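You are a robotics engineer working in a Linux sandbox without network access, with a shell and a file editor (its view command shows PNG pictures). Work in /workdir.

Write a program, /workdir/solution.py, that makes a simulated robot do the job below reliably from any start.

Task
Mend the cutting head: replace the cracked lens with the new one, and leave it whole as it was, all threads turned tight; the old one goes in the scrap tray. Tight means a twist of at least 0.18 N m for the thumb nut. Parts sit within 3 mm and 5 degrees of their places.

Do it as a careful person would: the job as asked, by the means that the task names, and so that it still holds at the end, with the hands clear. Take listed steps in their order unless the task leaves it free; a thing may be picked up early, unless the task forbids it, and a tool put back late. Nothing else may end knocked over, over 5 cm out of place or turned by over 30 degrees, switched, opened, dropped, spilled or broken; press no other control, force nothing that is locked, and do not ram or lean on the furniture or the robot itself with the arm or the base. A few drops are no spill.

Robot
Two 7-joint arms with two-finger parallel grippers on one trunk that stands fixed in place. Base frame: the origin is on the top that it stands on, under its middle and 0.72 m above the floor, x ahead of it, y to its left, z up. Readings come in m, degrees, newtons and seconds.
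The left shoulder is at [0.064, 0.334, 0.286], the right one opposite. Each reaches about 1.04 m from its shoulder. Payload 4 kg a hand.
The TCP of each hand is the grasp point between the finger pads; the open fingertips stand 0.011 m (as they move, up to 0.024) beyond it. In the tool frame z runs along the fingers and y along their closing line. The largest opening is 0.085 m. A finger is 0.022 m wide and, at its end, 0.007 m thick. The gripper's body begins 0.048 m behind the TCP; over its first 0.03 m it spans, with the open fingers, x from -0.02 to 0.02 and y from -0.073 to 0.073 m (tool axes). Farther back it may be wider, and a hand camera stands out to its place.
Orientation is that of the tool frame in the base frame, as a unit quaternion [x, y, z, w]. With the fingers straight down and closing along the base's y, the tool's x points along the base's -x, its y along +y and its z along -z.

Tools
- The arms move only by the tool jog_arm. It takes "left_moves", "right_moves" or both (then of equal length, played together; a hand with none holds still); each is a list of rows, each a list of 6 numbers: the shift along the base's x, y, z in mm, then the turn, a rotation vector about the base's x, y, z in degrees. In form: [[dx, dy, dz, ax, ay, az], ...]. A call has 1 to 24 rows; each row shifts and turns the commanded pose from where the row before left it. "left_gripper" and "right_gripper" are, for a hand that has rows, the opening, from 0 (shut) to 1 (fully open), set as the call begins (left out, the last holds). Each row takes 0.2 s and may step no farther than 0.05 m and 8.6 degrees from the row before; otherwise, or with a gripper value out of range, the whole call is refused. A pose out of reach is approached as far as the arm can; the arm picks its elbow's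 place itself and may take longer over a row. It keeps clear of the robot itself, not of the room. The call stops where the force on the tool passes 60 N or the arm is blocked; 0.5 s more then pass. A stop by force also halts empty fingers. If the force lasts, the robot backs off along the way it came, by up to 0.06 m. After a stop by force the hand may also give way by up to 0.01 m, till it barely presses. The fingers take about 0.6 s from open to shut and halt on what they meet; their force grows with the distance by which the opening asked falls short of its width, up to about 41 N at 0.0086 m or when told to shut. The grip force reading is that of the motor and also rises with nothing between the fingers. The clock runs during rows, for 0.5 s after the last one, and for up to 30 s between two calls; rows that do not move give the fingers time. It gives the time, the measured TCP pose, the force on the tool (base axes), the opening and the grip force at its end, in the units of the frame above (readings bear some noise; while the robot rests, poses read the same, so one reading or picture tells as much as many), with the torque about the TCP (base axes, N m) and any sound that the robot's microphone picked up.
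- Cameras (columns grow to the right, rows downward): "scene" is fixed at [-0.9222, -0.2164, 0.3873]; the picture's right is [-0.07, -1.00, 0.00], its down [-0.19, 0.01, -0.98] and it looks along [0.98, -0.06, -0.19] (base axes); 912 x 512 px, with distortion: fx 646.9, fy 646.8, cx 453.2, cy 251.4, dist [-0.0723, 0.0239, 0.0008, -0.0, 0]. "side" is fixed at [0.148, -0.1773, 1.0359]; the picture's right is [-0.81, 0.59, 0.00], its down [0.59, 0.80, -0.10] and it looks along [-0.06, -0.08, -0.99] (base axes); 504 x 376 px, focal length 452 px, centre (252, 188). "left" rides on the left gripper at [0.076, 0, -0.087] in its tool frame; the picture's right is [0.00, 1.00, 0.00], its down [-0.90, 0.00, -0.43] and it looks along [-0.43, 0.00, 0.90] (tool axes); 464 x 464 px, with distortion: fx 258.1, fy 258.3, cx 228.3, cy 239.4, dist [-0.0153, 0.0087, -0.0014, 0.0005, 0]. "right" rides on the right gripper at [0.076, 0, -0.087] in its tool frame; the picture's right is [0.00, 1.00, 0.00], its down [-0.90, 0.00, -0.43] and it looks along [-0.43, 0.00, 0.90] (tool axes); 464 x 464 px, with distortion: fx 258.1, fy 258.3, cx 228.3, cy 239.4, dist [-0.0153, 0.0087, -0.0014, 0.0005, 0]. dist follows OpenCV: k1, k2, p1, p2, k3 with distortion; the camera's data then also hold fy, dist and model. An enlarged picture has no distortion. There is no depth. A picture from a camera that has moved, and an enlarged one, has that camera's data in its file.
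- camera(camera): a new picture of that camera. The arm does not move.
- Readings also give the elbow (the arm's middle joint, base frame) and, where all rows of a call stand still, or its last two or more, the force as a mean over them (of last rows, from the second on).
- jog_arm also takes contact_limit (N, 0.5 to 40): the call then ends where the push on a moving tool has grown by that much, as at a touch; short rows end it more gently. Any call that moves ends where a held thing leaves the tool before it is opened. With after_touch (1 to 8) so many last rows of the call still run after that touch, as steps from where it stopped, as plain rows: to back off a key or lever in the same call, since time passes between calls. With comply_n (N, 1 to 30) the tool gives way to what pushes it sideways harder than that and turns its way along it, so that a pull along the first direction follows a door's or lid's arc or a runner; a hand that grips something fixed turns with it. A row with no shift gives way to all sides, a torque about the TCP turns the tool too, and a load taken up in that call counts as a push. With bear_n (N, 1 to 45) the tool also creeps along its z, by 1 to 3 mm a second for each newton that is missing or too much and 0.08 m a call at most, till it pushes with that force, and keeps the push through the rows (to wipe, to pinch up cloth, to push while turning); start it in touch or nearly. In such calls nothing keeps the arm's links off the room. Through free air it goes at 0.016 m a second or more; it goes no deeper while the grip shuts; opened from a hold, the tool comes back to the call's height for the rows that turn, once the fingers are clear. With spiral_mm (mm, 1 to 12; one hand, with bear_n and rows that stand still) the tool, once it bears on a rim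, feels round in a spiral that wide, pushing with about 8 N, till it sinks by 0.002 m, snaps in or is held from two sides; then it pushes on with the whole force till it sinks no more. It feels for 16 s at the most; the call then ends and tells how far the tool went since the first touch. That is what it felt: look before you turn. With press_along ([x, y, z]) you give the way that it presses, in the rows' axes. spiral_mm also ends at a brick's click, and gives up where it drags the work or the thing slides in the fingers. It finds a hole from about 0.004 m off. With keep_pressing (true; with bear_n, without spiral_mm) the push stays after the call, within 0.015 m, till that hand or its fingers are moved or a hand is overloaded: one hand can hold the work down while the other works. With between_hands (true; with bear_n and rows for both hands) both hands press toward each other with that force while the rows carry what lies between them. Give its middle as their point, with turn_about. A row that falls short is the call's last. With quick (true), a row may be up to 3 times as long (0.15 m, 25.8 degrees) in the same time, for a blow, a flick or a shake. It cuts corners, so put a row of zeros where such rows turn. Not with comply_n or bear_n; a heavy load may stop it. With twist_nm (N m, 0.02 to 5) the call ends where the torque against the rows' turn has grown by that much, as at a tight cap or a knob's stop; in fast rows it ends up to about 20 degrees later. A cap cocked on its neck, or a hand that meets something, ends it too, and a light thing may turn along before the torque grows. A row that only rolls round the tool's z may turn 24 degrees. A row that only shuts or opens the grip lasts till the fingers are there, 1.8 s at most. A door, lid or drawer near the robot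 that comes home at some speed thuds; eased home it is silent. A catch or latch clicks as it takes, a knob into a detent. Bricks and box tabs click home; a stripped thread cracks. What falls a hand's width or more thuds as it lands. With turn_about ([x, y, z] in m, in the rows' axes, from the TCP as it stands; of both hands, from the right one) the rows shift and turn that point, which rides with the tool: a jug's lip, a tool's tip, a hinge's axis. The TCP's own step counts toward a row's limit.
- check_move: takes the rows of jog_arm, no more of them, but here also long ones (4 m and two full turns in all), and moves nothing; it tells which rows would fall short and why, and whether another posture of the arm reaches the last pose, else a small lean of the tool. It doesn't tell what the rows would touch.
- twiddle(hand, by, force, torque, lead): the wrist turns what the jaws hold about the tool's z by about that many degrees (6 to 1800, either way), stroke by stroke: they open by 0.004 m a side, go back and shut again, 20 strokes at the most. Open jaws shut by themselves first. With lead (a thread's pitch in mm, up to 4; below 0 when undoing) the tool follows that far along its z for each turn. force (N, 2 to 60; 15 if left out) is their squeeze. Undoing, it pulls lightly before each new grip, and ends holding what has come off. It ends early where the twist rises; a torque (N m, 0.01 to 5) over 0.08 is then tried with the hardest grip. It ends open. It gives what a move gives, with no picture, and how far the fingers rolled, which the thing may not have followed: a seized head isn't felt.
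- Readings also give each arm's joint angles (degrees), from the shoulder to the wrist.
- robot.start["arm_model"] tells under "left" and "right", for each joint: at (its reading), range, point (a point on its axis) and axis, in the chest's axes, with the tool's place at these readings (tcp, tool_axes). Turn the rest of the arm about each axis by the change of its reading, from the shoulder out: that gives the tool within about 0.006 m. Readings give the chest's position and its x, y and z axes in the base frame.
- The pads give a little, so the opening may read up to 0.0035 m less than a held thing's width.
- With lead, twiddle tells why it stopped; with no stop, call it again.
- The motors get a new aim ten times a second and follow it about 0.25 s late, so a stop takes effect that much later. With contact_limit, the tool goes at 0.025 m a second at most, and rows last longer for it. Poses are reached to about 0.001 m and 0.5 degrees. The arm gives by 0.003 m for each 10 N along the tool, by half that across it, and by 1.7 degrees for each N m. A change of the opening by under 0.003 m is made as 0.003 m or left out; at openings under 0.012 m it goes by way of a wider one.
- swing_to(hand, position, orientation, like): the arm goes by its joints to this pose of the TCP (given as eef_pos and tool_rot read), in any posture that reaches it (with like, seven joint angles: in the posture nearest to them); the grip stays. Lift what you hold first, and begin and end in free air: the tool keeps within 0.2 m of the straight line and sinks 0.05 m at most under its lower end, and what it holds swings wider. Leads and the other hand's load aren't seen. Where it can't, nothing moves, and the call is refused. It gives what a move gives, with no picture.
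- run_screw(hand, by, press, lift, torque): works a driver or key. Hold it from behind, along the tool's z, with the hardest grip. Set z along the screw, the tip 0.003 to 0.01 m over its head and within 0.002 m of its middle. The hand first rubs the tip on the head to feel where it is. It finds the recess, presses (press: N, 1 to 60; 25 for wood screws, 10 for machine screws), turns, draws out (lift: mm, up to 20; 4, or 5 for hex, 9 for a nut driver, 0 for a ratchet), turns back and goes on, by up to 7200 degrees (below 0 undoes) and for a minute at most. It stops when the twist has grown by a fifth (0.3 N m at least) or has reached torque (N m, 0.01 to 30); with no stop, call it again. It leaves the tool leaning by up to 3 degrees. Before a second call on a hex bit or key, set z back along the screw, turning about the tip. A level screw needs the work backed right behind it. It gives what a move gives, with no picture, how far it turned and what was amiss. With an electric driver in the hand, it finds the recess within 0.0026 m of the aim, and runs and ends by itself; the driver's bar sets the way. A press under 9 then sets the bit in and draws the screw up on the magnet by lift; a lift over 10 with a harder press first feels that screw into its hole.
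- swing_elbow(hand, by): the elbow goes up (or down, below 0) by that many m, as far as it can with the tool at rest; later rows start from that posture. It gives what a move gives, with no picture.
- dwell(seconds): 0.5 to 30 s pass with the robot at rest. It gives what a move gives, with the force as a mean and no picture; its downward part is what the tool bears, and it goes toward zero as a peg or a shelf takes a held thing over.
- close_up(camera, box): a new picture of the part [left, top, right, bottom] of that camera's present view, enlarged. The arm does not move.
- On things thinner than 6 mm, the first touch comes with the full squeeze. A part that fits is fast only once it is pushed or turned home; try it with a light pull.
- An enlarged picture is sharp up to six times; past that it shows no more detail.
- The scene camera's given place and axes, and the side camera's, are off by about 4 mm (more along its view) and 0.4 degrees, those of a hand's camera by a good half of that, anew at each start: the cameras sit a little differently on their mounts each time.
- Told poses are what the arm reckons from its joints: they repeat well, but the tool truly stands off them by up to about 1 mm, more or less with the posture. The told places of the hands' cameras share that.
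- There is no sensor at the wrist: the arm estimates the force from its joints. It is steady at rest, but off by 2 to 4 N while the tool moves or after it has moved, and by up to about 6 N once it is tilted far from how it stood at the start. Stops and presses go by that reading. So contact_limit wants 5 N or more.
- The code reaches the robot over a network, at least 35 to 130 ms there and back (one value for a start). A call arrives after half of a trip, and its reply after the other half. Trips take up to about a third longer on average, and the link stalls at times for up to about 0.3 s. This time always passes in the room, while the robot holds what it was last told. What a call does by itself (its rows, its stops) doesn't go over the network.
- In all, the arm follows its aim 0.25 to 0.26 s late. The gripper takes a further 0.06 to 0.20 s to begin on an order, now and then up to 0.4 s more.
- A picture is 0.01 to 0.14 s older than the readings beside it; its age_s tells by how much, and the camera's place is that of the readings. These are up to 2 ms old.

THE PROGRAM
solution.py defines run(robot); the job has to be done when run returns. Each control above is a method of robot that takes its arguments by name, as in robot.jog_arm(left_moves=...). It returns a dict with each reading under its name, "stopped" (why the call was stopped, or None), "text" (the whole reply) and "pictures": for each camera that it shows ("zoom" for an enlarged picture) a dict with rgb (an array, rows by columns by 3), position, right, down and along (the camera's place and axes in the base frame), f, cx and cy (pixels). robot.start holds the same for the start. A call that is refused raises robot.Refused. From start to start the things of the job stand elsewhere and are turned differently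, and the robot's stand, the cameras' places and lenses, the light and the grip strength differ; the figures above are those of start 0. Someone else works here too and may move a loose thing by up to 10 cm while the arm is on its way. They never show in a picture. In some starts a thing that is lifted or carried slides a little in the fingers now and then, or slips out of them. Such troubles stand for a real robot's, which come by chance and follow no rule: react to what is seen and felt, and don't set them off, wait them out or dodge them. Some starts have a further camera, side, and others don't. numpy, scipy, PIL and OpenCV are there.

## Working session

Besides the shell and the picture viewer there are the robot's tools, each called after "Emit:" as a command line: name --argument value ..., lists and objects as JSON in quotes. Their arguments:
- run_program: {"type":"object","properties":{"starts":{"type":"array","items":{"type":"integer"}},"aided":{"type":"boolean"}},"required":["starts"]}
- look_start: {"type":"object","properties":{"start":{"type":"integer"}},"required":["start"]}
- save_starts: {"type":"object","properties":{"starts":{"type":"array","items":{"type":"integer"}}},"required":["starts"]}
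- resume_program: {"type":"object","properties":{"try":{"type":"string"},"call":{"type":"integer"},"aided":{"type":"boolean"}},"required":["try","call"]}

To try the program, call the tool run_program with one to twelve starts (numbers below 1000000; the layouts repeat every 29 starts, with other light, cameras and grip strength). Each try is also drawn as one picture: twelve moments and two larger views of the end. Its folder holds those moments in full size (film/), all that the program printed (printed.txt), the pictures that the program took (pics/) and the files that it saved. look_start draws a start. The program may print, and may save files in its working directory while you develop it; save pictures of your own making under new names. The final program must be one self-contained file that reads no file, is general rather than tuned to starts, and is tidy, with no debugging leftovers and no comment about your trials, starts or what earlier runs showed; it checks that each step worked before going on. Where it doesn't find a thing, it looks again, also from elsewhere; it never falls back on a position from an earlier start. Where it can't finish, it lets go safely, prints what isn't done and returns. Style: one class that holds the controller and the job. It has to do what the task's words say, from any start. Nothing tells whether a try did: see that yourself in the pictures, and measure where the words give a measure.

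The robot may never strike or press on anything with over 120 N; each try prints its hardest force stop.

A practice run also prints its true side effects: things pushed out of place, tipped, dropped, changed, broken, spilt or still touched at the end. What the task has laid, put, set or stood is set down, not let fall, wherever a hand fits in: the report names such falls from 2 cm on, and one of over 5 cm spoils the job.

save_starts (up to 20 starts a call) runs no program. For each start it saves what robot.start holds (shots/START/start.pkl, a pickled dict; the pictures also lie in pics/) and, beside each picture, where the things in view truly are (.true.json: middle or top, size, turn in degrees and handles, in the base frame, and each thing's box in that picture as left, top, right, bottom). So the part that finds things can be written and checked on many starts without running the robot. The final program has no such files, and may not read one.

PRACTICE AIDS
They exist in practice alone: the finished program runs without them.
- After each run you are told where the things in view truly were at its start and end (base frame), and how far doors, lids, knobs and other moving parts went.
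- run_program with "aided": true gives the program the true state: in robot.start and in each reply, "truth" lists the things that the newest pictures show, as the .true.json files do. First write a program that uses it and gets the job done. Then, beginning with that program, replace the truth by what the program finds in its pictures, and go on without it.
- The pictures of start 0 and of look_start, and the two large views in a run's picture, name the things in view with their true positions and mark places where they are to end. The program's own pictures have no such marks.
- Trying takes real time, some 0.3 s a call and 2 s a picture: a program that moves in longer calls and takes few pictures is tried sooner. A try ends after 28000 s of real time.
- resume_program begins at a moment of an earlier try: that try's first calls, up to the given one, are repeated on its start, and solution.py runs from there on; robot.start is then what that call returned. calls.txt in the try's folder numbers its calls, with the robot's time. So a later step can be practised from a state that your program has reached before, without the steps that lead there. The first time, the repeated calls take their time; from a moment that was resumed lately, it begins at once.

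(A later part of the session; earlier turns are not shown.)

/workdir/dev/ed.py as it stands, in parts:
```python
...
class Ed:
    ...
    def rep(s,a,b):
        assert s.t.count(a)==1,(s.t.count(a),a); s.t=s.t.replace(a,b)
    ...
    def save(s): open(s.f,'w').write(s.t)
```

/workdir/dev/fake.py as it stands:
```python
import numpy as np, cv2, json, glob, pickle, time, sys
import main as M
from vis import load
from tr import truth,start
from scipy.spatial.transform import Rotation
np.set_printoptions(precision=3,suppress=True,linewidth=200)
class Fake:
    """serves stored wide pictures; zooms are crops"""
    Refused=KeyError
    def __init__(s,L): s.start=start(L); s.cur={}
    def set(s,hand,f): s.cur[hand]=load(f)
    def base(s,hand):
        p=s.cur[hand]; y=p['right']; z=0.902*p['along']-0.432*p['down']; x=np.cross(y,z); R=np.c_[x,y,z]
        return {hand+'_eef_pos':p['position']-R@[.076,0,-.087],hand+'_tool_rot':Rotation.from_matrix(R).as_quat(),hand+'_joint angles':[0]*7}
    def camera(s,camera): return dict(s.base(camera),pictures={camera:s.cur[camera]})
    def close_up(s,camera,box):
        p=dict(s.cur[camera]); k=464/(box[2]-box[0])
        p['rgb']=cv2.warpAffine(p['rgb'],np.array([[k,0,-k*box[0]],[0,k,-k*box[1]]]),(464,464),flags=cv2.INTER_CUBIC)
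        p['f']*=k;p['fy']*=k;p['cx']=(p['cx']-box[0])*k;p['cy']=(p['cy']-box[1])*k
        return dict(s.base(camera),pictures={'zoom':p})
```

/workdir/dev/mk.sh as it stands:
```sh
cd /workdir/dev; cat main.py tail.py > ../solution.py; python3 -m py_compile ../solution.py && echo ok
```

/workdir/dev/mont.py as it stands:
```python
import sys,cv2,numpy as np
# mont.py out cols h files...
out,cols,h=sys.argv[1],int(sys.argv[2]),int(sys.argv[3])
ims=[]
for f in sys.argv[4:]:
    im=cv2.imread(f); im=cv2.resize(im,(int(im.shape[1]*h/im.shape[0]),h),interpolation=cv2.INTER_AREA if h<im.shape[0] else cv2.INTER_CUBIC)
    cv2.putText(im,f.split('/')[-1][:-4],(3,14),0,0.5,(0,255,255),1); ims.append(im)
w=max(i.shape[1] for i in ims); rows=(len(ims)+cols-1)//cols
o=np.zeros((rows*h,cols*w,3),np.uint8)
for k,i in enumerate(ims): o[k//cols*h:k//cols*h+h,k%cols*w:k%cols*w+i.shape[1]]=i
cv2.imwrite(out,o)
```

```bash
cd /workdir; cat runs/026_start140/log.txt | cut -c1-200
```

```text
#1 379s l grip<release [175.4 -149.4 42.5 -75.3 0.4 0.3] F [-4.8 0.9 1.6] T0.04 w44.3 j3,7 [1 -1]  
#2 pic 3 left look<search
#3 pic 4 left zoom<find
   > locate p4 second thumb nut [175.8 -150.3 -0.0 0.0 -0.0 0.0] q0.99 TRUE [176 -150] z0 yaw-147 tilt0 cpu0.9
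   > search second thumb nut cpu1.0
#4 382s l rise<_mend [175.4 -149.7 102.4 -75.3 0.4 0.3] F [-1.3 1.1 -0.3] T-0.05 w44.3 j3,7 [1 -1]  
#5 pic 5 left zoom<inspect
   > locate p5 first thumb nut [238.3 -199.5 0.0 -74.9 -0.0 0.0] q0.70 TRUE [238 -200] z0 yaw-136 tilt0 cpu0.2
#6 384s l grip<push [175.3 -149.8 102.3 -75.3 0.4 0.3] F [-1.3 1.4 -0.5] T-0.05 w0.0 j3,7 [1 -1]  
#8 385s l follow<travel [204.8 -142.8 81.9 -59.7 0.2 0.0] F [-2.5 1.4 0.7] T0.10 w0.0 j3,7 [4 -10]  
#9 388s l lower<push [205.0 -142.9 27.2 -59.7 -0.1 -0.4] F [-3.2 1.1 1.5] T0.07 w0.0 j3,7 [3 -9]  
#10 391s l push<_mend [152.1 -157.5 27.4 -60.3 -0.2 -0.3] F [-2.5 3.4 1.4] T0.01 w0.0 j3,7 [4 -15]  
#11 394s l rise<push [151.9 -156.8 138.4 -60.3 -0.2 -0.3] F [-2.1 1.2 -0.5] T0.05 w0.0 j3,7 [6 -15]  
#12 395s l grip<release [151.9 -156.8 138.2 -60.3 -0.2 -0.3] F [-2.0 1.3 -0.4] T0.05 w44.6 j3,7 [6 -15]  
   > push second thumb nut left True cpu0.2
#14 398s l follow<travel [136.1 -150.3 199.9 -1.3 0.2 -0.2] F [-5.1 1.0 0.8] T0.11 w44.6 j3,7 [20 -70]  
#15 pic 6 left look<search
#16 pic 7 left zoom<find
   > locate p7 second thumb nut [113.6 -164.3 35.0 180.0 0.0 180.0] q0.94 TRUE [114 -164] z0 yaw-7 tilt180 cpu1.0
   > search second thumb nut cpu1.1
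#17 401s l grip<push [136.2 -150.3 199.3 -1.4 0.2 -0.2] F [-5.1 1.9 1.7] T0.10 w0.0 j3,7 [20 -70]  
#19 403s l follow<travel [57.6 -84.1 84.2 -30.1 24.7 -0.1] F [-1.5 0.5 1.6] T0.15 w0.0 j3,7 [4 -31]  
#20 406s l lower<push [57.5 -84.0 29.9 -30.1 25.2 -0.1] F [-3.0 -0.5 2.8] T0.03 w0.0 j3,7 [3 -29]  
#21 409s l push<_mend [30.3 -132.3 30.9 -30.2 25.2 -0.1] F [-1.7 3.2 5.8] T0.24 w0.0 j3,7 [4 -33]  
#22 412s l rise<push [30.3 -132.1 140.2 -30.0 25.1 -0.0] F [-2.6 2.3 0.4] T0.04 w0.0 j3,7 [5 -39]  
#23 413s l grip<release [30.4 -132.3 140.5 -30.1 25.1 -0.2] F [-2.7 2.0 0.2] T0.02 w43.6 j3,7 [5 -39]  
   > push new lens left True cpu0.1
#25 415s l follow<travel [-6.4 -145.7 200.5 -18.5 -0.1 0.0] F [-1.9 1.9 1.4] T0.03 w43.6 j3,7 [15 -72]  
#26 pic 8 left look<search
#27 pic 9 left zoom<find
   > locate p9 new lens [15.4 -150.3 0.0 101.6 -0.0 0.0] q0.10 TRUE [4 -144] z0 yaw132 tilt0 cpu0.2
   > locate p9 new lens [13.3 -159.9 18.1 98.4 -0.0 90.0] q-0.19 TRUE [4 -144] z0 yaw132 tilt0 cpu0.4
#29 420s l follow<travel [33.7 -104.2 200.4 -93.6 -0.1 0.4] F [-3.1 1.5 1.2] T0.18 w43.6 j3,7 [-2 -1]  
#30 pic 10 left look<search
#31 pic 11 left zoom<find
   > locate p11 new lens [8.9 -139.2 0.0 131.7 -0.0 0.0] q0.13 TRUE [4 -144] z0 yaw132 tilt0 cpu0.2
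   > locate p11 new lens [7.9 -141.6 18.1 131.7 -0.0 90.0] q0.22 TRUE [4 -144] z0 yaw132 tilt0 cpu0.4
#32 pic 12 left zoom<find
   > locate p12 new lens [40.5 -161.7 0.0 131.7 -0.0 0.0] q0.08 TRUE [4 -144] z0 yaw132 tilt0 cpu0.2
   > locate p12 new lens [35.3 -172.4 18.1 131.7 -0.0 90.0] q-0.07 TRUE [4 -144] z0 yaw132 tilt0 cpu0.4
#34 425s l follow<travel [73.3 -104.4 200.9 -168.5 0.1 0.1] F [-1.3 0.0 2.6] T0.11 w43.6 j3,7 [-19 72]  
#35 pic 13 left look<search
#36 pic 14 left zoom<find
   > locate p14 new lens [9.6 -138.1 0.0 133.6 -0.0 0.0] q0.13 TRUE [4 -144] z0 yaw132 tilt0 cpu0.2
   > locate p14 new lens [9.8 -141.2 18.1 131.8 -0.0 90.0] q0.18 TRUE [4 -144] z0 yaw132 tilt0 cpu0.4
#37 pic 15 left zoom<find
   > locate p15 new lens [-21.6 -115.9 0.0 144.3 -0.0 0.0] q0.12 TRUE [4 -144] z0 yaw132 tilt0 cpu0.2
   > locate p15 new lens [-15.9 -112.3 18.1 131.8 -0.0 90.0] q-0.03 TRUE [4 -144] z0 yaw132 tilt0 cpu0.4
#38 pic 16 left zoom<find
   > locate p16 new lens [41.7 -185.7 0.0 131.7 -0.0 0.0] q0.15 TRUE [4 -144] z0 yaw132 tilt0 cpu0.2
   > locate p16 new lens [16.7 -182.0 18.1 94.2 -0.0 90.0] q-0.24 TRUE [4 -144] z0 yaw132 tilt0 cpu0.4
#40 434s l follow<travel [-46.3 -144.6 330.8 -3.2 -0.0 -0.3] F [-4.4 3.0 -0.6] T-0.03 w43.6 j3,7 [14 -95]  
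#41 pic 17 left look<search
#42 pic 18 left zoom<find
   > locate p18 new lens [3.9 -143.6 0.0 131.7 -0.0 0.0] q1.00 TRUE [4 -144] z0 yaw132 tilt0 cpu0.0
   > locate p18 new lens [2.8 -144.7 18.1 132.6 -0.0 90.0] q-0.15 TRUE [4 -144] z0 yaw132 tilt0 cpu0.4
   > search new lens cpu9.1
#44 441s l follow<travel [340.9 241.4 400.9 -9.6 0.1 -0.0] F [-2.5 0.9 0.6] T0.10 w43.6 j3,7 [51 -14]  
#45 443s r swing<take_turn [38.7 -742.5 367.5 -72.1 1.3 0.5] F [-1.3 0.2 -0.1] T0.25 w85.3 j3,7 [110 0]  
#46 444s l grip<take_turn [340.8 241.0 400.8 -9.8 0.1 -0.0] F [-2.3 0.9 0.5] T0.09 w43.6 j3,7 [51 -14]  
#48 450s l follow<travel [112.0 -151.0 95.1 -80.1 -45.1 0.1] F [-6.0 1.9 -3.2] T0.64 w43.6 j3,7 [48 -44]  
   > approach second thumb nut -> bench via bench grasp [13.4 0.0 -4.4 180.0 45.0 180.0] cpu0.4
#49 pic 19 left zoom<inspect
   > locate p19 second thumb nut [113.6 -164.6 35.0 100.0 0.0 180.0] q0.77 TRUE [114 -164] z0 yaw-7 tilt180 cpu0.2
#50 451s l glide<align [111.9 -151.3 94.8 -80.0 -45.0 -0.0] F [-6.3 2.5 -3.2] T0.67 w43.6 j3,7 [48 -44]  
#51 451s l glide<align [112.0 -151.4 93.7 -80.0 -45.0 -0.0] F [-3.5 2.8 -4.7] T0.37 w43.6 j3,7 [48 -44]  
#52 452s l glide<align [110.5 -151.8 94.6 -80.0 -45.0 -0.0] F [-4.6 2.9 -3.2] T0.44 w43.6 j3,7 [48 -44]  
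#53 456s l lower<pick [110.5 -151.5 39.4 -80.0 -45.0 -0.0] F [-6.3 0.4 -2.5] T0.59 w43.6 j3,7 [25 -25]  
#54 458s l grip<take_hold [110.6 -151.3 39.3 -80.0 -45.0 -0.0] F [-7.0 0.7 -2.1] T0.65 w13.3 j3,7 [25 -25]  
#55 460s l rise<pick [110.8 -151.4 94.7 -80.0 -45.0 -0.0] F [-6.3 3.2 -4.1] T0.51 w13.3 j3,7 [26 -23]  
   > pick second thumb nut True cpu0.2
   > travel FAILED [222.7 -199.5 50.6 180.0 45.0 180.0] cpu0.0
Traceback (most recent call last):
  File "solution.py", line 1538, in run
    try: m.mend(); _map(m,'map1.png')
         ~~~~~~^^
  File "solution.py", line 1565, in _mend
    assert s.travel(s.lifted(goal,'bench')@s.grasp,goal@s.grasp)
           ~~~~~~~~^^^^^^^^^^^^^^^^^^^^^^^^^^^^^^^^^^^^^^^^^^^^^
AssertionError
```

```bash
cd /workdir; cat dev/pic.py; ls runs/026_start140/pics | head -40; python3 dev/pic.py 026_start140 8 9 10 11 13 14
```

```text
import sys,glob,subprocess
run=sys.argv[1]; fs=sorted(glob.glob('/workdir/runs/%s/pics/*.png'%run),key=lambda f:int(f.split('/')[-1].split('_')[0])); fs=[f for f in fs if '/000_' not in f]
sel=[fs[int(k)-1] if int(k)>0 else fs[int(k)] for k in sys.argv[2:]]
print(len(fs),[f.split('/')[-1] for f in sel])
subprocess.run(['python3','/workdir/dev/mont.py','/tmp/m.png',str(min(3,len(sel))),'400']+sel)
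321_left.json
321_left.png
322_right.json
322_right.png
324_left.json
324_left.png
325_zoom.json
325_zoom.png
327_zoom.json
327_zoom.png
338_left.json
338_left.png
339_zoom.json
339_zoom.png
350_left.json
350_left.png
351_zoom.json
351_zoom.png
354_left.json
354_left.png
355_zoom.json
355_zoom.png
356_zoom.json
356_zoom.png
359_left.json
359_left.png
360_zoom.json
360_zoom.png
361_zoom.json
361_zoom.png
362_zoom.json
362_zoom.png
365_left.json
365_left.png
366_zoom.json
366_zoom.png
374_zoom.json
374_zoom.png
19 ['350_left.png', '351_zoom.png', '354_left.png', '355_zoom.png', '359_left.png', '360_zoom.png']
```

View /tmp/m.png

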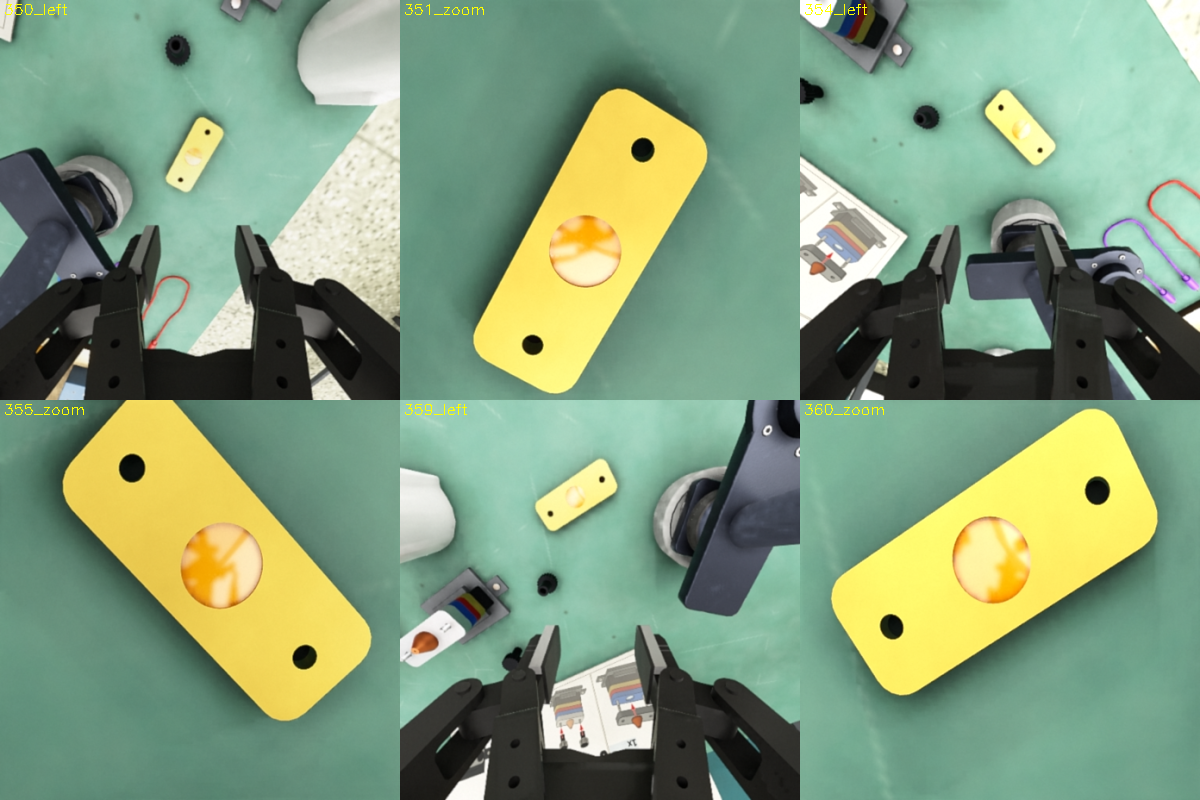

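```bash
cd /workdir/dev; cat s2.py; python3 - <<'E'
import numpy as np,cv2
from PIL import Image
import main as M
for f,pt in(('350_left',(200,135)),('354_left',(210,112)),('359_left',(160,105))):
    rgb=np.array(Image.open('../runs/026_start140/pics/%s.png'%f).convert('RGB')).astype(np.float32)/255
    cast=np.log(np.maximum(rgb,.1)/M.BENCH_RGB); b=(np.abs(cast@(-.5,1,-.5))<.1)&(np.abs(cast@(1,0,-1))<.6)
    g=(M.BENCH_RGB/np.median(rgb[b],axis=0)).astype(np.float32)
    x,y=(np.array(pt)*464/400).astype(int)
    c=rgb[y-2:y+3,x-2:x+3].mean((0,1))
    print(f,g,c,cv2.cvtColor(np.minimum(c*g,g.min())[None,None],cv2.COLOR_RGB2HSV))
E
```

```text
"""state rebuilt from map0.png and the log"""
from fake import *
import re
U=np.array([1e3,1e3,1e3,1,1,1]); V=lambda s:M.frame(*np.array(s.split(),float)/U)
S=lambda p:(M.state_of(p)*U).round().astype(int).tolist()
LUT=cv2.applyColorMap(np.arange(256,dtype=np.uint8)[:,None],cv2.COLORMAP_JET)[:,0].astype(int)
def setup(run):
    L=int(run.split('start')[1])%29; r=Fake(L); m=M.HeadMender(r); log=open('../runs/%s/log.txt'%run).read()
    im=cv2.imread('../runs/%s/map0.png'%run)[::-1,::-1].astype(int); key=lambda a:a[...,0]*65536+a[...,1]*256+a[...,2]
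    d=dict(zip(key(LUT),range(256))); h=np.vectorize(lambda k:d.get(k,-1))(key(im))
    m.bench=(h>=0).astype(np.float32); m.relief=np.where(h>=0,(h/255)**2*.3,.275).astype(np.float32)
    for th in (m.head,m.tray,m.new_lens):
        g=[x for x in re.findall(r'locate p\d+ %s \[(.*?)\] q([\d.]+)'%th.name,log) if float(x[1])>=.4]; m.note(th,V(g[0][0]))
    for part in (m.old_lens,*m.covers,*m.nuts): part.place,part.pose='head',m.head.pose@part.seat
    m.relief[M.widen(m.solids(),.006)>0]=0; m.crest=M.widen(m.clutter(),.06)
    g=re.search(r'(\w) follow<travel.*\n(?:.*\n)*?.*measure_head \[(.*?)\] cam \[(.*?)\]',log); m.hand=m.fitter='left' if g.group(1)=='l' else 'right'
    m.head.pose=V(g.group(2)); m.camera_error[m.hand]=np.array(g.group(3).split(),float)/1e3
    for part in (m.old_lens,*m.covers,*m.nuts): part.pose=m.head.pose@part.seat
    return r,m,None
350_left [0.64730763 0.69033146 0.68216556] [0.9595295 0.9154509 0.52     ] [[[62.349       0.43869302  0.63196456]]]
354_left [0.56858104 0.61551726 0.6050847 ] [0.9984314  0.99890196 0.6199216 ] [[[60.27662     0.34027848  0.56858104]]]
359_left [0.61875   0.6646277 0.6570552] [0.99670595 0.9698825  0.63639206] [[[60.609642   0.3242105  0.61875  ]]]
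```

```bash
cd /workdir/dev; cat fake.py; head -30 t1.py; ls ../shots | head -40 | tr '\n' ' '; cat ed.py; cat sum.sh
```

```text
import numpy as np, cv2, json, glob, pickle, time, sys
import main as M
from vis import load
from tr import truth,start
from scipy.spatial.transform import Rotation
np.set_printoptions(precision=3,suppress=True,linewidth=200)
class Fake:
    """serves stored wide pictures; zooms are crops"""
    Refused=KeyError
    def __init__(s,L): s.start=start(L); s.cur={}
    def set(s,hand,f): s.cur[hand]=load(f)
    def base(s,hand):
        p=s.cur[hand]; y=p['right']; z=0.902*p['along']-0.432*p['down']; x=np.cross(y,z); R=np.c_[x,y,z]
        return {hand+'_eef_pos':p['position']-R@[.076,0,-.087],hand+'_tool_rot':Rotation.from_matrix(R).as_quat(),hand+'_joint angles':[0]*7}
    def camera(s,camera): return dict(s.base(camera),pictures={camera:s.cur[camera]})
    def close_up(s,camera,box):
        p=dict(s.cur[camera]); k=464/(box[2]-box[0])
        p['rgb']=cv2.warpAffine(p['rgb'],np.array([[k,0,-k*box[0]],[0,k,-k*box[1]]]),(464,464),flags=cv2.INTER_CUBIC)
        p['f']*=k;p['fy']*=k;p['cx']=(p['cx']-box[0])*k;p['cy']=(p['cy']-box[1])*k
        return dict(s.base(camera),pictures={'zoom':p})
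from vis import *
np.set_printoptions(precision=2,suppress=True,linewidth=200)
D='../runs/008_start14/pics/%03d_zoom.png'
for n,c,th in((79,(.2,-.14),.014),(99,(.311,-.2),.012),(124,(.25,-.09),.010)):
    p=load(D%n)
    def model(x,p):
        P,T=plate_outline(th,*x[4:8]); F=frame(x[:3],x[3],x[8],x[9]); return carry(F,P),T@F[:3,:3].T
    x,q,m,E=fit([p],model,[*c,0,-45,.008,.0034,.046,.018,0,0],[.005,.005,.005,5,.002,.001,.001,.001,3,3],(.005,.004,.002,.001,.001))
    print(n,x*[1e3,1e3,1e3,1,1e3,1e3,1e3,1e3,1,1],q,m*1e3)
for run in ('008_start14','008_start27'):
  fs=sorted(glob.glob(f'../runs/{run}/pics/*zoom.png'))
  Z=[l for l in open(f'../runs/{run}/log.txt') if l.startswith('zoom')]
  for f,l in zip(fs,Z):
    c=np.array(l[6:-2].split(),float)
    if abs(c[0]-.177)<1e-4 and abs(c[1]+.276)<1e-4 and c[2] in(.084,.07,.058,.048):
        p=load(f); P,T=plate_outline(c[2],holes=False)
        def model(x,p):
            F=frame(x[:3],x[3]); return carry(F,P),T@F[:3,:3].T
        x,q,m,E=fit([p],model,[.1768,-.2758,0,-45],[.005,.005,.005,5],(.005,.004,.002,.001,.001))
        print(f[-25:],c[2],(x-[.1768,-.2758,0,-45])*[1e3,1e3,1e3,1],round(q,2),round(m*1e3,3))
0 1 10 11 12 13 14 15 16 17 18 19 2 20 21 22 23 24 25 26 27 28 3 4 5 6 7 8 9 import re
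class Ed:
    def __init__(s,f='/workdir/dev/main.py'): s.f=f; s.t=open(f).read()
    def rep(s,a,b):
        assert s.t.count(a)==1,(s.t.count(a),a); s.t=s.t.replace(a,b)
    def fn(s,name,new):
        m=re.search(r'^(    @staticmethod\n)?    def %s\(.*?(?=^    def |^    @|^    # ----|^\n^def )'%name,s.t,re.S|re.M); assert m,name
        s.t=s.t[:m.start()]+(new.strip('\n')+'\n\n' if new else '')+s.t[m.end():]
    def save(s): open(s.f,'w').write(s.t)
for d in /workdir/runs/$1_start*; do f=$d/log.txt; echo "${d##*_}: slips $(grep -c 'left the tool' $f) searches $(grep -c '> search' $f) checks $(grep -c 'check(' $f) nofly $(grep -c 'travel FAILED' $f) picks $(grep -c '> pick' $f) spiral $(grep -c 'l thread_on<\|r thread_on<' $f) swings $(grep -c 'swing<' $f) $(grep -h 'Stopped\|could not withdraw\|Traceback' $f)"; done
```

```bash
cd /workdir/dev; cat > e_.py <<'E'
from ed import Ed
e=Ed()
e.rep("'gold': ((36, 64), (0.33, 1), (0.3, 9)),","'gold': ((36, 70), (0.25, 1), (0.3, 9)),")
e.save()
E
python3 e_.py; sh mk.sh; cp main.py main_027.py
```

```text
ok
```

Emit:
run_program --starts '[151,152,153,154,155,156,157,158,159,160,161,162]' --aided true

```text
start 151: the program ran to its end; ended at 1172 s after 962 calls; force stops 0; side effects: none; picture: runs/027_start151/film.png
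truly, at the start (base frame, m): new lens middle [0.114, -0.146, 0.006], turned 104.0 degrees; spacer plate middle [0.177, -0.276, 0.053], turned -45.0 degrees; window cell middle [0.177, -0.276, 0.064], turned -45.0 degrees; nozzle block middle [0.177, -0.276, 0.086], turned -45.0 degrees; thumb nut middle [0.153, -0.252, 0.101], turned -45.0 degrees; thumb nut middle [0.201, -0.3, 0.101], turned -45.0 degrees; cracked lens middle [0.177, -0.276, 0.042], turned -45.0 degrees; scrap top [0.326, -0.474, 0.004], turned -28.0 degrees; leaflet middle [0.455, -0.17, 0.133], turned -41.0 degrees; scrap tray middle [0.326, -0.474, 0.015], turned -28.0 degrees
truly, at the end (base frame, m): new lens middle [0.176, -0.276, 0.042], turned 135.0 degrees; spacer plate middle [0.176, -0.276, 0.053], turned -45.0 degrees; window cell middle [0.176, -0.276, 0.064], turned 135.0 degrees; nozzle block middle [0.177, -0.276, 0.086], turned -45.0 degrees; thumb nut middle [0.153, -0.252, 0.101], turned -121.0 degrees; thumb nut middle [0.201, -0.3, 0.101], turned -108.0 degrees; cracked lens middle [0.325, -0.469, 0.01], turned 121.0 degrees; scrap top [0.326, -0.474, 0.004], turned -28.0 degrees
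The cutting head is mended.

start 152: the program ran to its end; ended at 1039 s after 805 calls; force stops 0; side effects: none; picture: runs/027_start152/film.png
truly, at the start (base frame, m): new lens middle [0.211, -0.135, 0.006], turned 60.0 degrees; spacer plate middle [0.177, -0.276, 0.053], turned -45.0 degrees; window cell middle [0.177, -0.276, 0.064], turned -45.0 degrees; nozzle block middle [0.177, -0.276, 0.086], turned -45.0 degrees; thumb nut middle [0.153, -0.252, 0.101], turned -45.0 degrees; thumb nut middle [0.201, -0.3, 0.101], turned -45.0 degrees; cracked lens middle [0.177, -0.276, 0.042], turned -45.0 degrees; scrap top [0.218, -0.452, 0.004], turned -55.0 degrees; leaflet middle [0.398, 0.015, 0.133], turned -44.0 degrees; scrap tray middle [0.218, -0.452, 0.015], turned -55.0 degrees
truly, at the end (base frame, m): new lens middle [0.177, -0.276, 0.042], turned 135.0 degrees; spacer plate middle [0.177, -0.276, 0.053], turned -45.0 degrees; window cell middle [0.177, -0.276, 0.064], turned -45.0 degrees; nozzle block middle [0.177, -0.276, 0.086], turned -45.0 degrees; thumb nut middle [0.153, -0.252, 0.101], turned -148.0 degrees; thumb nut middle [0.201, -0.3, 0.101], turned -139.0 degrees; cracked lens middle [0.212, -0.445, 0.01], turned -54.0 degrees; scrap top [0.218, -0.452, 0.004], turned -55.0 degrees; leaflet middle [0.398, 0.015, 0.133], turned -44.0 degrees
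The cutting head is mended.

start 153: the program ran to its end; ended at 804 s after 567 calls; force stops 0; side effects: none; picture: runs/027_start153/film.png
truly, at the start (base frame, m): new lens middle [0.413, -0.087, 0.006], turned 49.0 degrees; spacer plate middle [0.42, 0.07, 0.053], turned 90.0 degrees; window cell middle [0.42, 0.07, 0.064], turned 90.0 degrees; nozzle block middle [0.42, 0.07, 0.086], turned 90.0 degrees; thumb nut middle [0.42, 0.036, 0.101], turned 90.0 degrees; thumb nut middle [0.42, 0.104, 0.101], turned 90.0 degrees; cracked lens middle [0.42, 0.07, 0.042], turned 90.0 degrees; scrap top [0.453, 0.276, 0.004], turned 57.0 degrees; scrap tray middle [0.453, 0.276, 0.015], turned 57.0 degrees; leaflet middle [0.172, 0.025, 0.133], turned 87.0 degrees; purple lead middle [0.44, -0.418, 0.003]; red lead middle [0.52, -0.418, 0.003]; blue lead middle [0.36, -0.418, 0.003]
truly, at the end (base frame, m): new lens middle [0.42, 0.07, 0.042], turned 90.0 degrees; spacer plate middle [0.42, 0.07, 0.053], turned 90.0 degrees; window cell middle [0.42, 0.07, 0.064], turned 90.0 degrees; nozzle block middle [0.42, 0.07, 0.086], turned 90.0 degrees; thumb nut middle [0.42, 0.036, 0.101], turned 104.0 degrees; thumb nut middle [0.42, 0.104, 0.101], turned 97.0 degrees; cracked lens middle [0.452, 0.278, 0.01], turned -123.0 degrees; scrap top [0.453, 0.276, 0.004], turned 57.0 degrees; scrap tray middle [0.453, 0.276, 0.015], turned 57.0 degrees; leaflet middle [0.172, 0.025, 0.133], turned 87.0 degrees
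The cutting head is mended.

start 154: the program ran to its end; ended at 828 s after 576 calls; force stops 0; side effects: none; picture: runs/027_start154/film.png
truly, at the start (base frame, m): new lens middle [0.272, -0.165, 0.006], turned -143.0 degrees; spacer plate middle [0.22, 0.07, 0.053], turned 90.0 degrees; window cell middle [0.22, 0.07, 0.064], turned 90.0 degrees; nozzle block middle [0.22, 0.07, 0.086], turned 90.0 degrees; thumb nut middle [0.22, 0.036, 0.101], turned 90.0 degrees; thumb nut middle [0.22, 0.104, 0.101], turned 90.0 degrees; cracked lens middle [0.22, 0.07, 0.042], turned 90.0 degrees; scrap top [0.21, 0.263, 0.004], turned 101.0 degrees; scrap tray middle [0.21, 0.263, 0.015], turned 101.0 degrees; red lead middle [0.32, -0.418, 0.003]
truly, at the end (base frame, m): new lens middle [0.22, 0.07, 0.042], turned -90.0 degrees; spacer plate middle [0.22, 0.07, 0.053], turned 90.0 degrees; window cell middle [0.22, 0.07, 0.064], turned 90.0 degrees; nozzle block middle [0.22, 0.07, 0.086], turned 90.0 degrees; thumb nut middle [0.22, 0.036, 0.101], turned 124.0 degrees; thumb nut middle [0.22, 0.104, 0.101], turned 107.0 degrees; cracked lens middle [0.208, 0.279, 0.01], turned -50.0 degrees; scrap top [0.21, 0.263, 0.004], turned 101.0 degrees; scrap tray middle [0.21, 0.263, 0.015], turned 101.0 degrees; blue plug middle [0.139, -0.528, 0.007], turned 180.0 degrees; blue plug middle [0.181, -0.528, 0.007], turned 180.0 degrees
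The cutting head is mended.

start 155: the program ran to its end; ended at 934 s after 768 calls; force stops 0; side effects: none; picture: runs/027_start155/film.png
truly, at the start (base frame, m): new lens middle [0.1, -0.208, 0.006], turned 58.0 degrees; spacer plate middle [0.177, -0.276, 0.053], turned -45.0 degrees; window cell middle [0.177, -0.276, 0.064], turned -45.0 degrees; nozzle block middle [0.177, -0.276, 0.086], turned -45.0 degrees; thumb nut middle [0.153, -0.252, 0.101], turned -45.0 degrees; thumb nut middle [0.201, -0.3, 0.101], turned -45.0 degrees; cracked lens middle [0.177, -0.276, 0.042], turned -45.0 degrees; scrap top [0.408, -0.381, 0.004], turned -28.0 degrees; leaflet middle [0.334, -0.039, 0.133], turned -46.0 degrees; scrap tray middle [0.408, -0.381, 0.015], turned -28.0 degrees
truly, at the end (base frame, m): new lens middle [0.177, -0.275, 0.042], turned -45.0 degrees; spacer plate middle [0.177, -0.276, 0.053], turned -45.0 degrees; window cell middle [0.177, -0.276, 0.064], turned -45.0 degrees; nozzle block middle [0.177, -0.276, 0.086], turned -45.0 degrees; thumb nut middle [0.153, -0.252, 0.101], turned -92.0 degrees; thumb nut middle [0.201, -0.3, 0.101], turned -139.0 degrees; cracked lens middle [0.397, -0.375, 0.01], turned -58.0 degrees; scrap top [0.408, -0.381, 0.004], turned -28.0 degrees; leaflet middle [0.334, -0.039, 0.133], turned -46.0 degrees
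The cutting head is mended.

start 156: the program ran to its end; ended at 381 s after 344 calls; force stops 0; side effects: none; picture: runs/027_start156/film.png
truly, at the start (base frame, m): new lens middle [0.046, -0.147, 0.006], turned -174.0 degrees; spacer plate middle [0.177, -0.276, 0.053], turned -45.0 degrees; window cell middle [0.177, -0.276, 0.064], turned -45.0 degrees; nozzle block middle [0.177, -0.276, 0.086], turned -45.0 degrees; thumb nut middle [0.153, -0.252, 0.101], turned -45.0 degrees; thumb nut middle [0.201, -0.3, 0.101], turned -45.0 degrees; cracked lens middle [0.177, -0.276, 0.042], turned -45.0 degrees; scrap top [0.361, -0.354, 0.004], turned -75.0 degrees; leaflet middle [0.385, -0.026, 0.133], turned -39.0 degrees; scrap tray middle [0.361, -0.354, 0.015], turned -75.0 degrees
truly, at the end (base frame, m): new lens middle [0.046, -0.147, 0.006], turned -174.0 degrees; spacer plate middle [0.177, -0.276, 0.053], turned -45.0 degrees; window cell middle [0.177, -0.276, 0.064], turned -45.0 degrees; nozzle block middle [0.177, -0.276, 0.087], turned -45.0 degrees; thumb nut middle [0.21, -0.193, 0.018], turned -93.0 degrees; thumb nut middle [0.332, -0.252, 0.018], turned -105.0 degrees; cracked lens middle [0.177, -0.276, 0.042], turned -45.0 degrees; scrap top [0.361, -0.354, 0.004], turned -75.0 degrees; leaflet middle [0.385, -0.026, 0.133], turned -39.0 degrees
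Not done: the new lens is not on the head; the first thumb nut is not on the head; the second thumb nut is not on the head; the first thumb nut is not tightened; the second thumb nut is not tightened; the cracked lens is not in the scrap tray.

start 157: the program ran to its end; ended at 920 s after 761 calls; force stops 0; side effects: none; picture: runs/027_start157/film.png
truly, at the start (base frame, m): new lens middle [0.017, -0.181, 0.006], turned -14.0 degrees; spacer plate middle [0.177, -0.276, 0.053], turned -45.0 degrees; window cell middle [0.177, -0.276, 0.064], turned -45.0 degrees; nozzle block middle [0.177, -0.276, 0.086], turned -45.0 degrees; thumb nut middle [0.153, -0.252, 0.101], turned -45.0 degrees; thumb nut middle [0.201, -0.3, 0.101], turned -45.0 degrees; cracked lens middle [0.177, -0.276, 0.042], turned -45.0 degrees; scrap top [0.274, -0.5, 0.004], turned -69.0 degrees; leaflet middle [0.434, -0.159, 0.133], turned -58.0 degrees; scrap tray middle [0.274, -0.5, 0.015], turned -69.0 degrees
truly, at the end (base frame, m): new lens middle [0.177, -0.276, 0.042], turned -45.0 degrees; spacer plate middle [0.177, -0.276, 0.053], turned -45.0 degrees; window cell middle [0.177, -0.276, 0.064], turned -45.0 degrees; nozzle block middle [0.177, -0.276, 0.086], turned -45.0 degrees; thumb nut middle [0.153, -0.252, 0.101], turned -93.0 degrees; thumb nut middle [0.201, -0.3, 0.101], turned -139.0 degrees; cracked lens middle [0.268, -0.489, 0.01], turned 112.0 degrees; scrap top [0.274, -0.5, 0.004], turned -69.0 degrees
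The cutting head is mended.

start 158: the program ran to its end; ended at 987 s after 773 calls; force stops 0; side effects: none; picture: runs/027_start158/film.png
truly, at the start (base frame, m): new lens middle [0.042, -0.184, 0.006], turned 2.0 degrees; spacer plate middle [0.177, -0.276, 0.053], turned -45.0 degrees; window cell middle [0.177, -0.276, 0.064], turned -45.0 degrees; nozzle block middle [0.177, -0.276, 0.086], turned -45.0 degrees; thumb nut middle [0.153, -0.252, 0.101], turned -45.0 degrees; thumb nut middle [0.201, -0.3, 0.101], turned -45.0 degrees; cracked lens middle [0.177, -0.276, 0.042], turned -45.0 degrees; scrap top [0.292, -0.442, 0.004], turned -34.0 degrees; leaflet middle [0.422, -0.183, 0.133], turned -60.0 degrees; scrap tray middle [0.292, -0.442, 0.015], turned -34.0 degrees
truly, at the end (base frame, m): new lens middle [0.176, -0.276, 0.042], turned 135.0 degrees; spacer plate middle [0.177, -0.276, 0.053], turned -45.0 degrees; window cell middle [0.177, -0.276, 0.064], turned -45.0 degrees; nozzle block middle [0.177, -0.276, 0.086], turned -45.0 degrees; thumb nut middle [0.153, -0.252, 0.101], turned -109.0 degrees; thumb nut middle [0.201, -0.3, 0.101], turned -154.0 degrees; cracked lens middle [0.292, -0.44, 0.01], turned 116.0 degrees; scrap top [0.292, -0.442, 0.004], turned -34.0 degrees
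The cutting head is mended.

start 159: the program ran to its end; ended at 1013 s after 773 calls; force stops 0; side effects: none; picture: runs/027_start159/film.png
truly, at the start (base frame, m): new lens middle [0.087, -0.168, 0.006], turned -4.0 degrees; spacer plate middle [0.177, -0.276, 0.053], turned -45.0 degrees; window cell middle [0.177, -0.276, 0.064], turned -45.0 degrees; nozzle block middle [0.177, -0.276, 0.086], turned -45.0 degrees; thumb nut middle [0.153, -0.252, 0.101], turned -45.0 degrees; thumb nut middle [0.201, -0.3, 0.101], turned -45.0 degrees; cracked lens middle [0.177, -0.276, 0.042], turned -45.0 degrees; scrap top [0.356, -0.445, 0.004], turned -25.0 degrees; leaflet middle [0.408, -0.027, 0.133], turned -46.0 degrees; scrap tray middle [0.356, -0.445, 0.015], turned -25.0 degrees
truly, at the end (base frame, m): new lens middle [0.177, -0.276, 0.042], turned -45.0 degrees; spacer plate middle [0.177, -0.276, 0.053], turned -45.0 degrees; window cell middle [0.177, -0.276, 0.064], turned -45.0 degrees; nozzle block middle [0.177, -0.276, 0.086], turned -45.0 degrees; thumb nut middle [0.153, -0.252, 0.101], turned -45.0 degrees; thumb nut middle [0.201, -0.3, 0.101], turned -135.0 degrees; cracked lens middle [0.354, -0.444, 0.01], turned 125.0 degrees; scrap top [0.356, -0.445, 0.004], turned -25.0 degrees; leaflet middle [0.408, -0.027, 0.133], turned -46.0 degrees
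The cutting head is mended.

start 160: the program ran to its end; ended at 940 s after 754 calls; force stops 0; side effects: none; picture: runs/027_start160/film.png
truly, at the start (base frame, m): new lens middle [0.1, -0.173, 0.006], turned 6.0 degrees; spacer plate middle [0.177, -0.276, 0.053], turned -45.0 degrees; window cell middle [0.177, -0.276, 0.064], turned -45.0 degrees; nozzle block middle [0.177, -0.276, 0.086], turned -45.0 degrees; thumb nut middle [0.153, -0.252, 0.101], turned -45.0 degrees; thumb nut middle [0.201, -0.3, 0.101], turned -45.0 degrees; cracked lens middle [0.177, -0.276, 0.042], turned -45.0 degrees; scrap top [0.351, -0.405, 0.004], turned -57.0 degrees; scrap tray middle [0.351, -0.405, 0.015], turned -57.0 degrees; leaflet middle [0.385, -0.045, 0.133], turned -52.0 degrees
truly, at the end (base frame, m): new lens middle [0.177, -0.276, 0.042], turned 135.0 degrees; spacer plate middle [0.177, -0.276, 0.053], turned -45.0 degrees; window cell middle [0.177, -0.276, 0.064], turned -45.0 degrees; nozzle block middle [0.177, -0.276, 0.086], turned -45.0 degrees; thumb nut middle [0.153, -0.252, 0.101], turned -93.0 degrees; thumb nut middle [0.201, -0.3, 0.101], turned -140.0 degrees; cracked lens middle [0.347, -0.396, 0.01], turned -57.0 degrees; scrap top [0.351, -0.405, 0.004], turned -57.0 degrees; leaflet middle [0.385, -0.045, 0.133], turned -52.0 degrees
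The cutting head is mended.

start 161: the program ran to its end; ended at 923 s after 749 calls; force stops 0; side effects: none; picture: runs/027_start161/film.png
truly, at the start (base frame, m): new lens middle [0.305, -0.254, 0.006], turned 173.0 degrees; spacer plate middle [0.177, -0.276, 0.053], turned -45.0 degrees; window cell middle [0.177, -0.276, 0.064], turned -45.0 degrees; nozzle block middle [0.177, -0.276, 0.086], turned -45.0 degrees; thumb nut middle [0.153, -0.252, 0.101], turned -45.0 degrees; thumb nut middle [0.201, -0.3, 0.101], turned -45.0 degrees; cracked lens middle [0.177, -0.276, 0.042], turned -45.0 degrees; scrap top [0.337, -0.44, 0.004], turned -18.0 degrees; leaflet middle [0.479, -0.104, 0.133], turned -45.0 degrees; scrap tray middle [0.337, -0.44, 0.015], turned -18.0 degrees
truly, at the end (base frame, m): new lens middle [0.177, -0.276, 0.042], turned 135.0 degrees; spacer plate middle [0.177, -0.276, 0.053], turned -45.0 degrees; window cell middle [0.177, -0.276, 0.064], turned -45.0 degrees; nozzle block middle [0.177, -0.276, 0.086], turned -45.0 degrees; thumb nut middle [0.153, -0.252, 0.101], turned -88.0 degrees; thumb nut middle [0.201, -0.3, 0.101], turned -136.0 degrees; cracked lens middle [0.325, -0.433, 0.01], turned 132.0 degrees; scrap top [0.337, -0.44, 0.004], turned -18.0 degrees
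The cutting head is mended.

start 162: the program ran to its end; ended at 1043 s after 778 calls; force stops 0; side effects: none; picture: runs/027_start162/film.png
truly, at the start (base frame, m): new lens middle [0.162, -0.37, 0.006], turned -173.0 degrees; spacer plate middle [0.177, -0.276, 0.053], turned -45.0 degrees; window cell middle [0.177, -0.276, 0.064], turned -45.0 degrees; nozzle block middle [0.177, -0.276, 0.086], turned -45.0 degrees; thumb nut middle [0.153, -0.252, 0.101], turned -45.0 degrees; thumb nut middle [0.201, -0.3, 0.101], turned -45.0 degrees; cracked lens middle [0.177, -0.276, 0.042], turned -45.0 degrees; scrap top [0.269, -0.481, 0.004], turned -57.0 degrees; leaflet middle [0.37, -0.158, 0.133], turned -32.0 degrees; scrap tray middle [0.269, -0.481, 0.015], turned -57.0 degrees
truly, at the end (base frame, m): new lens middle [0.176, -0.276, 0.042], turned 135.0 degrees; spacer plate middle [0.177, -0.276, 0.053], turned -45.0 degrees; window cell middle [0.177, -0.276, 0.064], turned -45.0 degrees; nozzle block middle [0.177, -0.276, 0.086], turned -45.0 degrees; thumb nut middle [0.153, -0.252, 0.101], turned -94.0 degrees; thumb nut middle [0.201, -0.3, 0.101], turned -98.0 degrees; cracked lens middle [0.266, -0.469, 0.01], turned 125.0 degrees; scrap top [0.269, -0.481, 0.004], turned -57.0 degrees
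The cutting head is mended.
```

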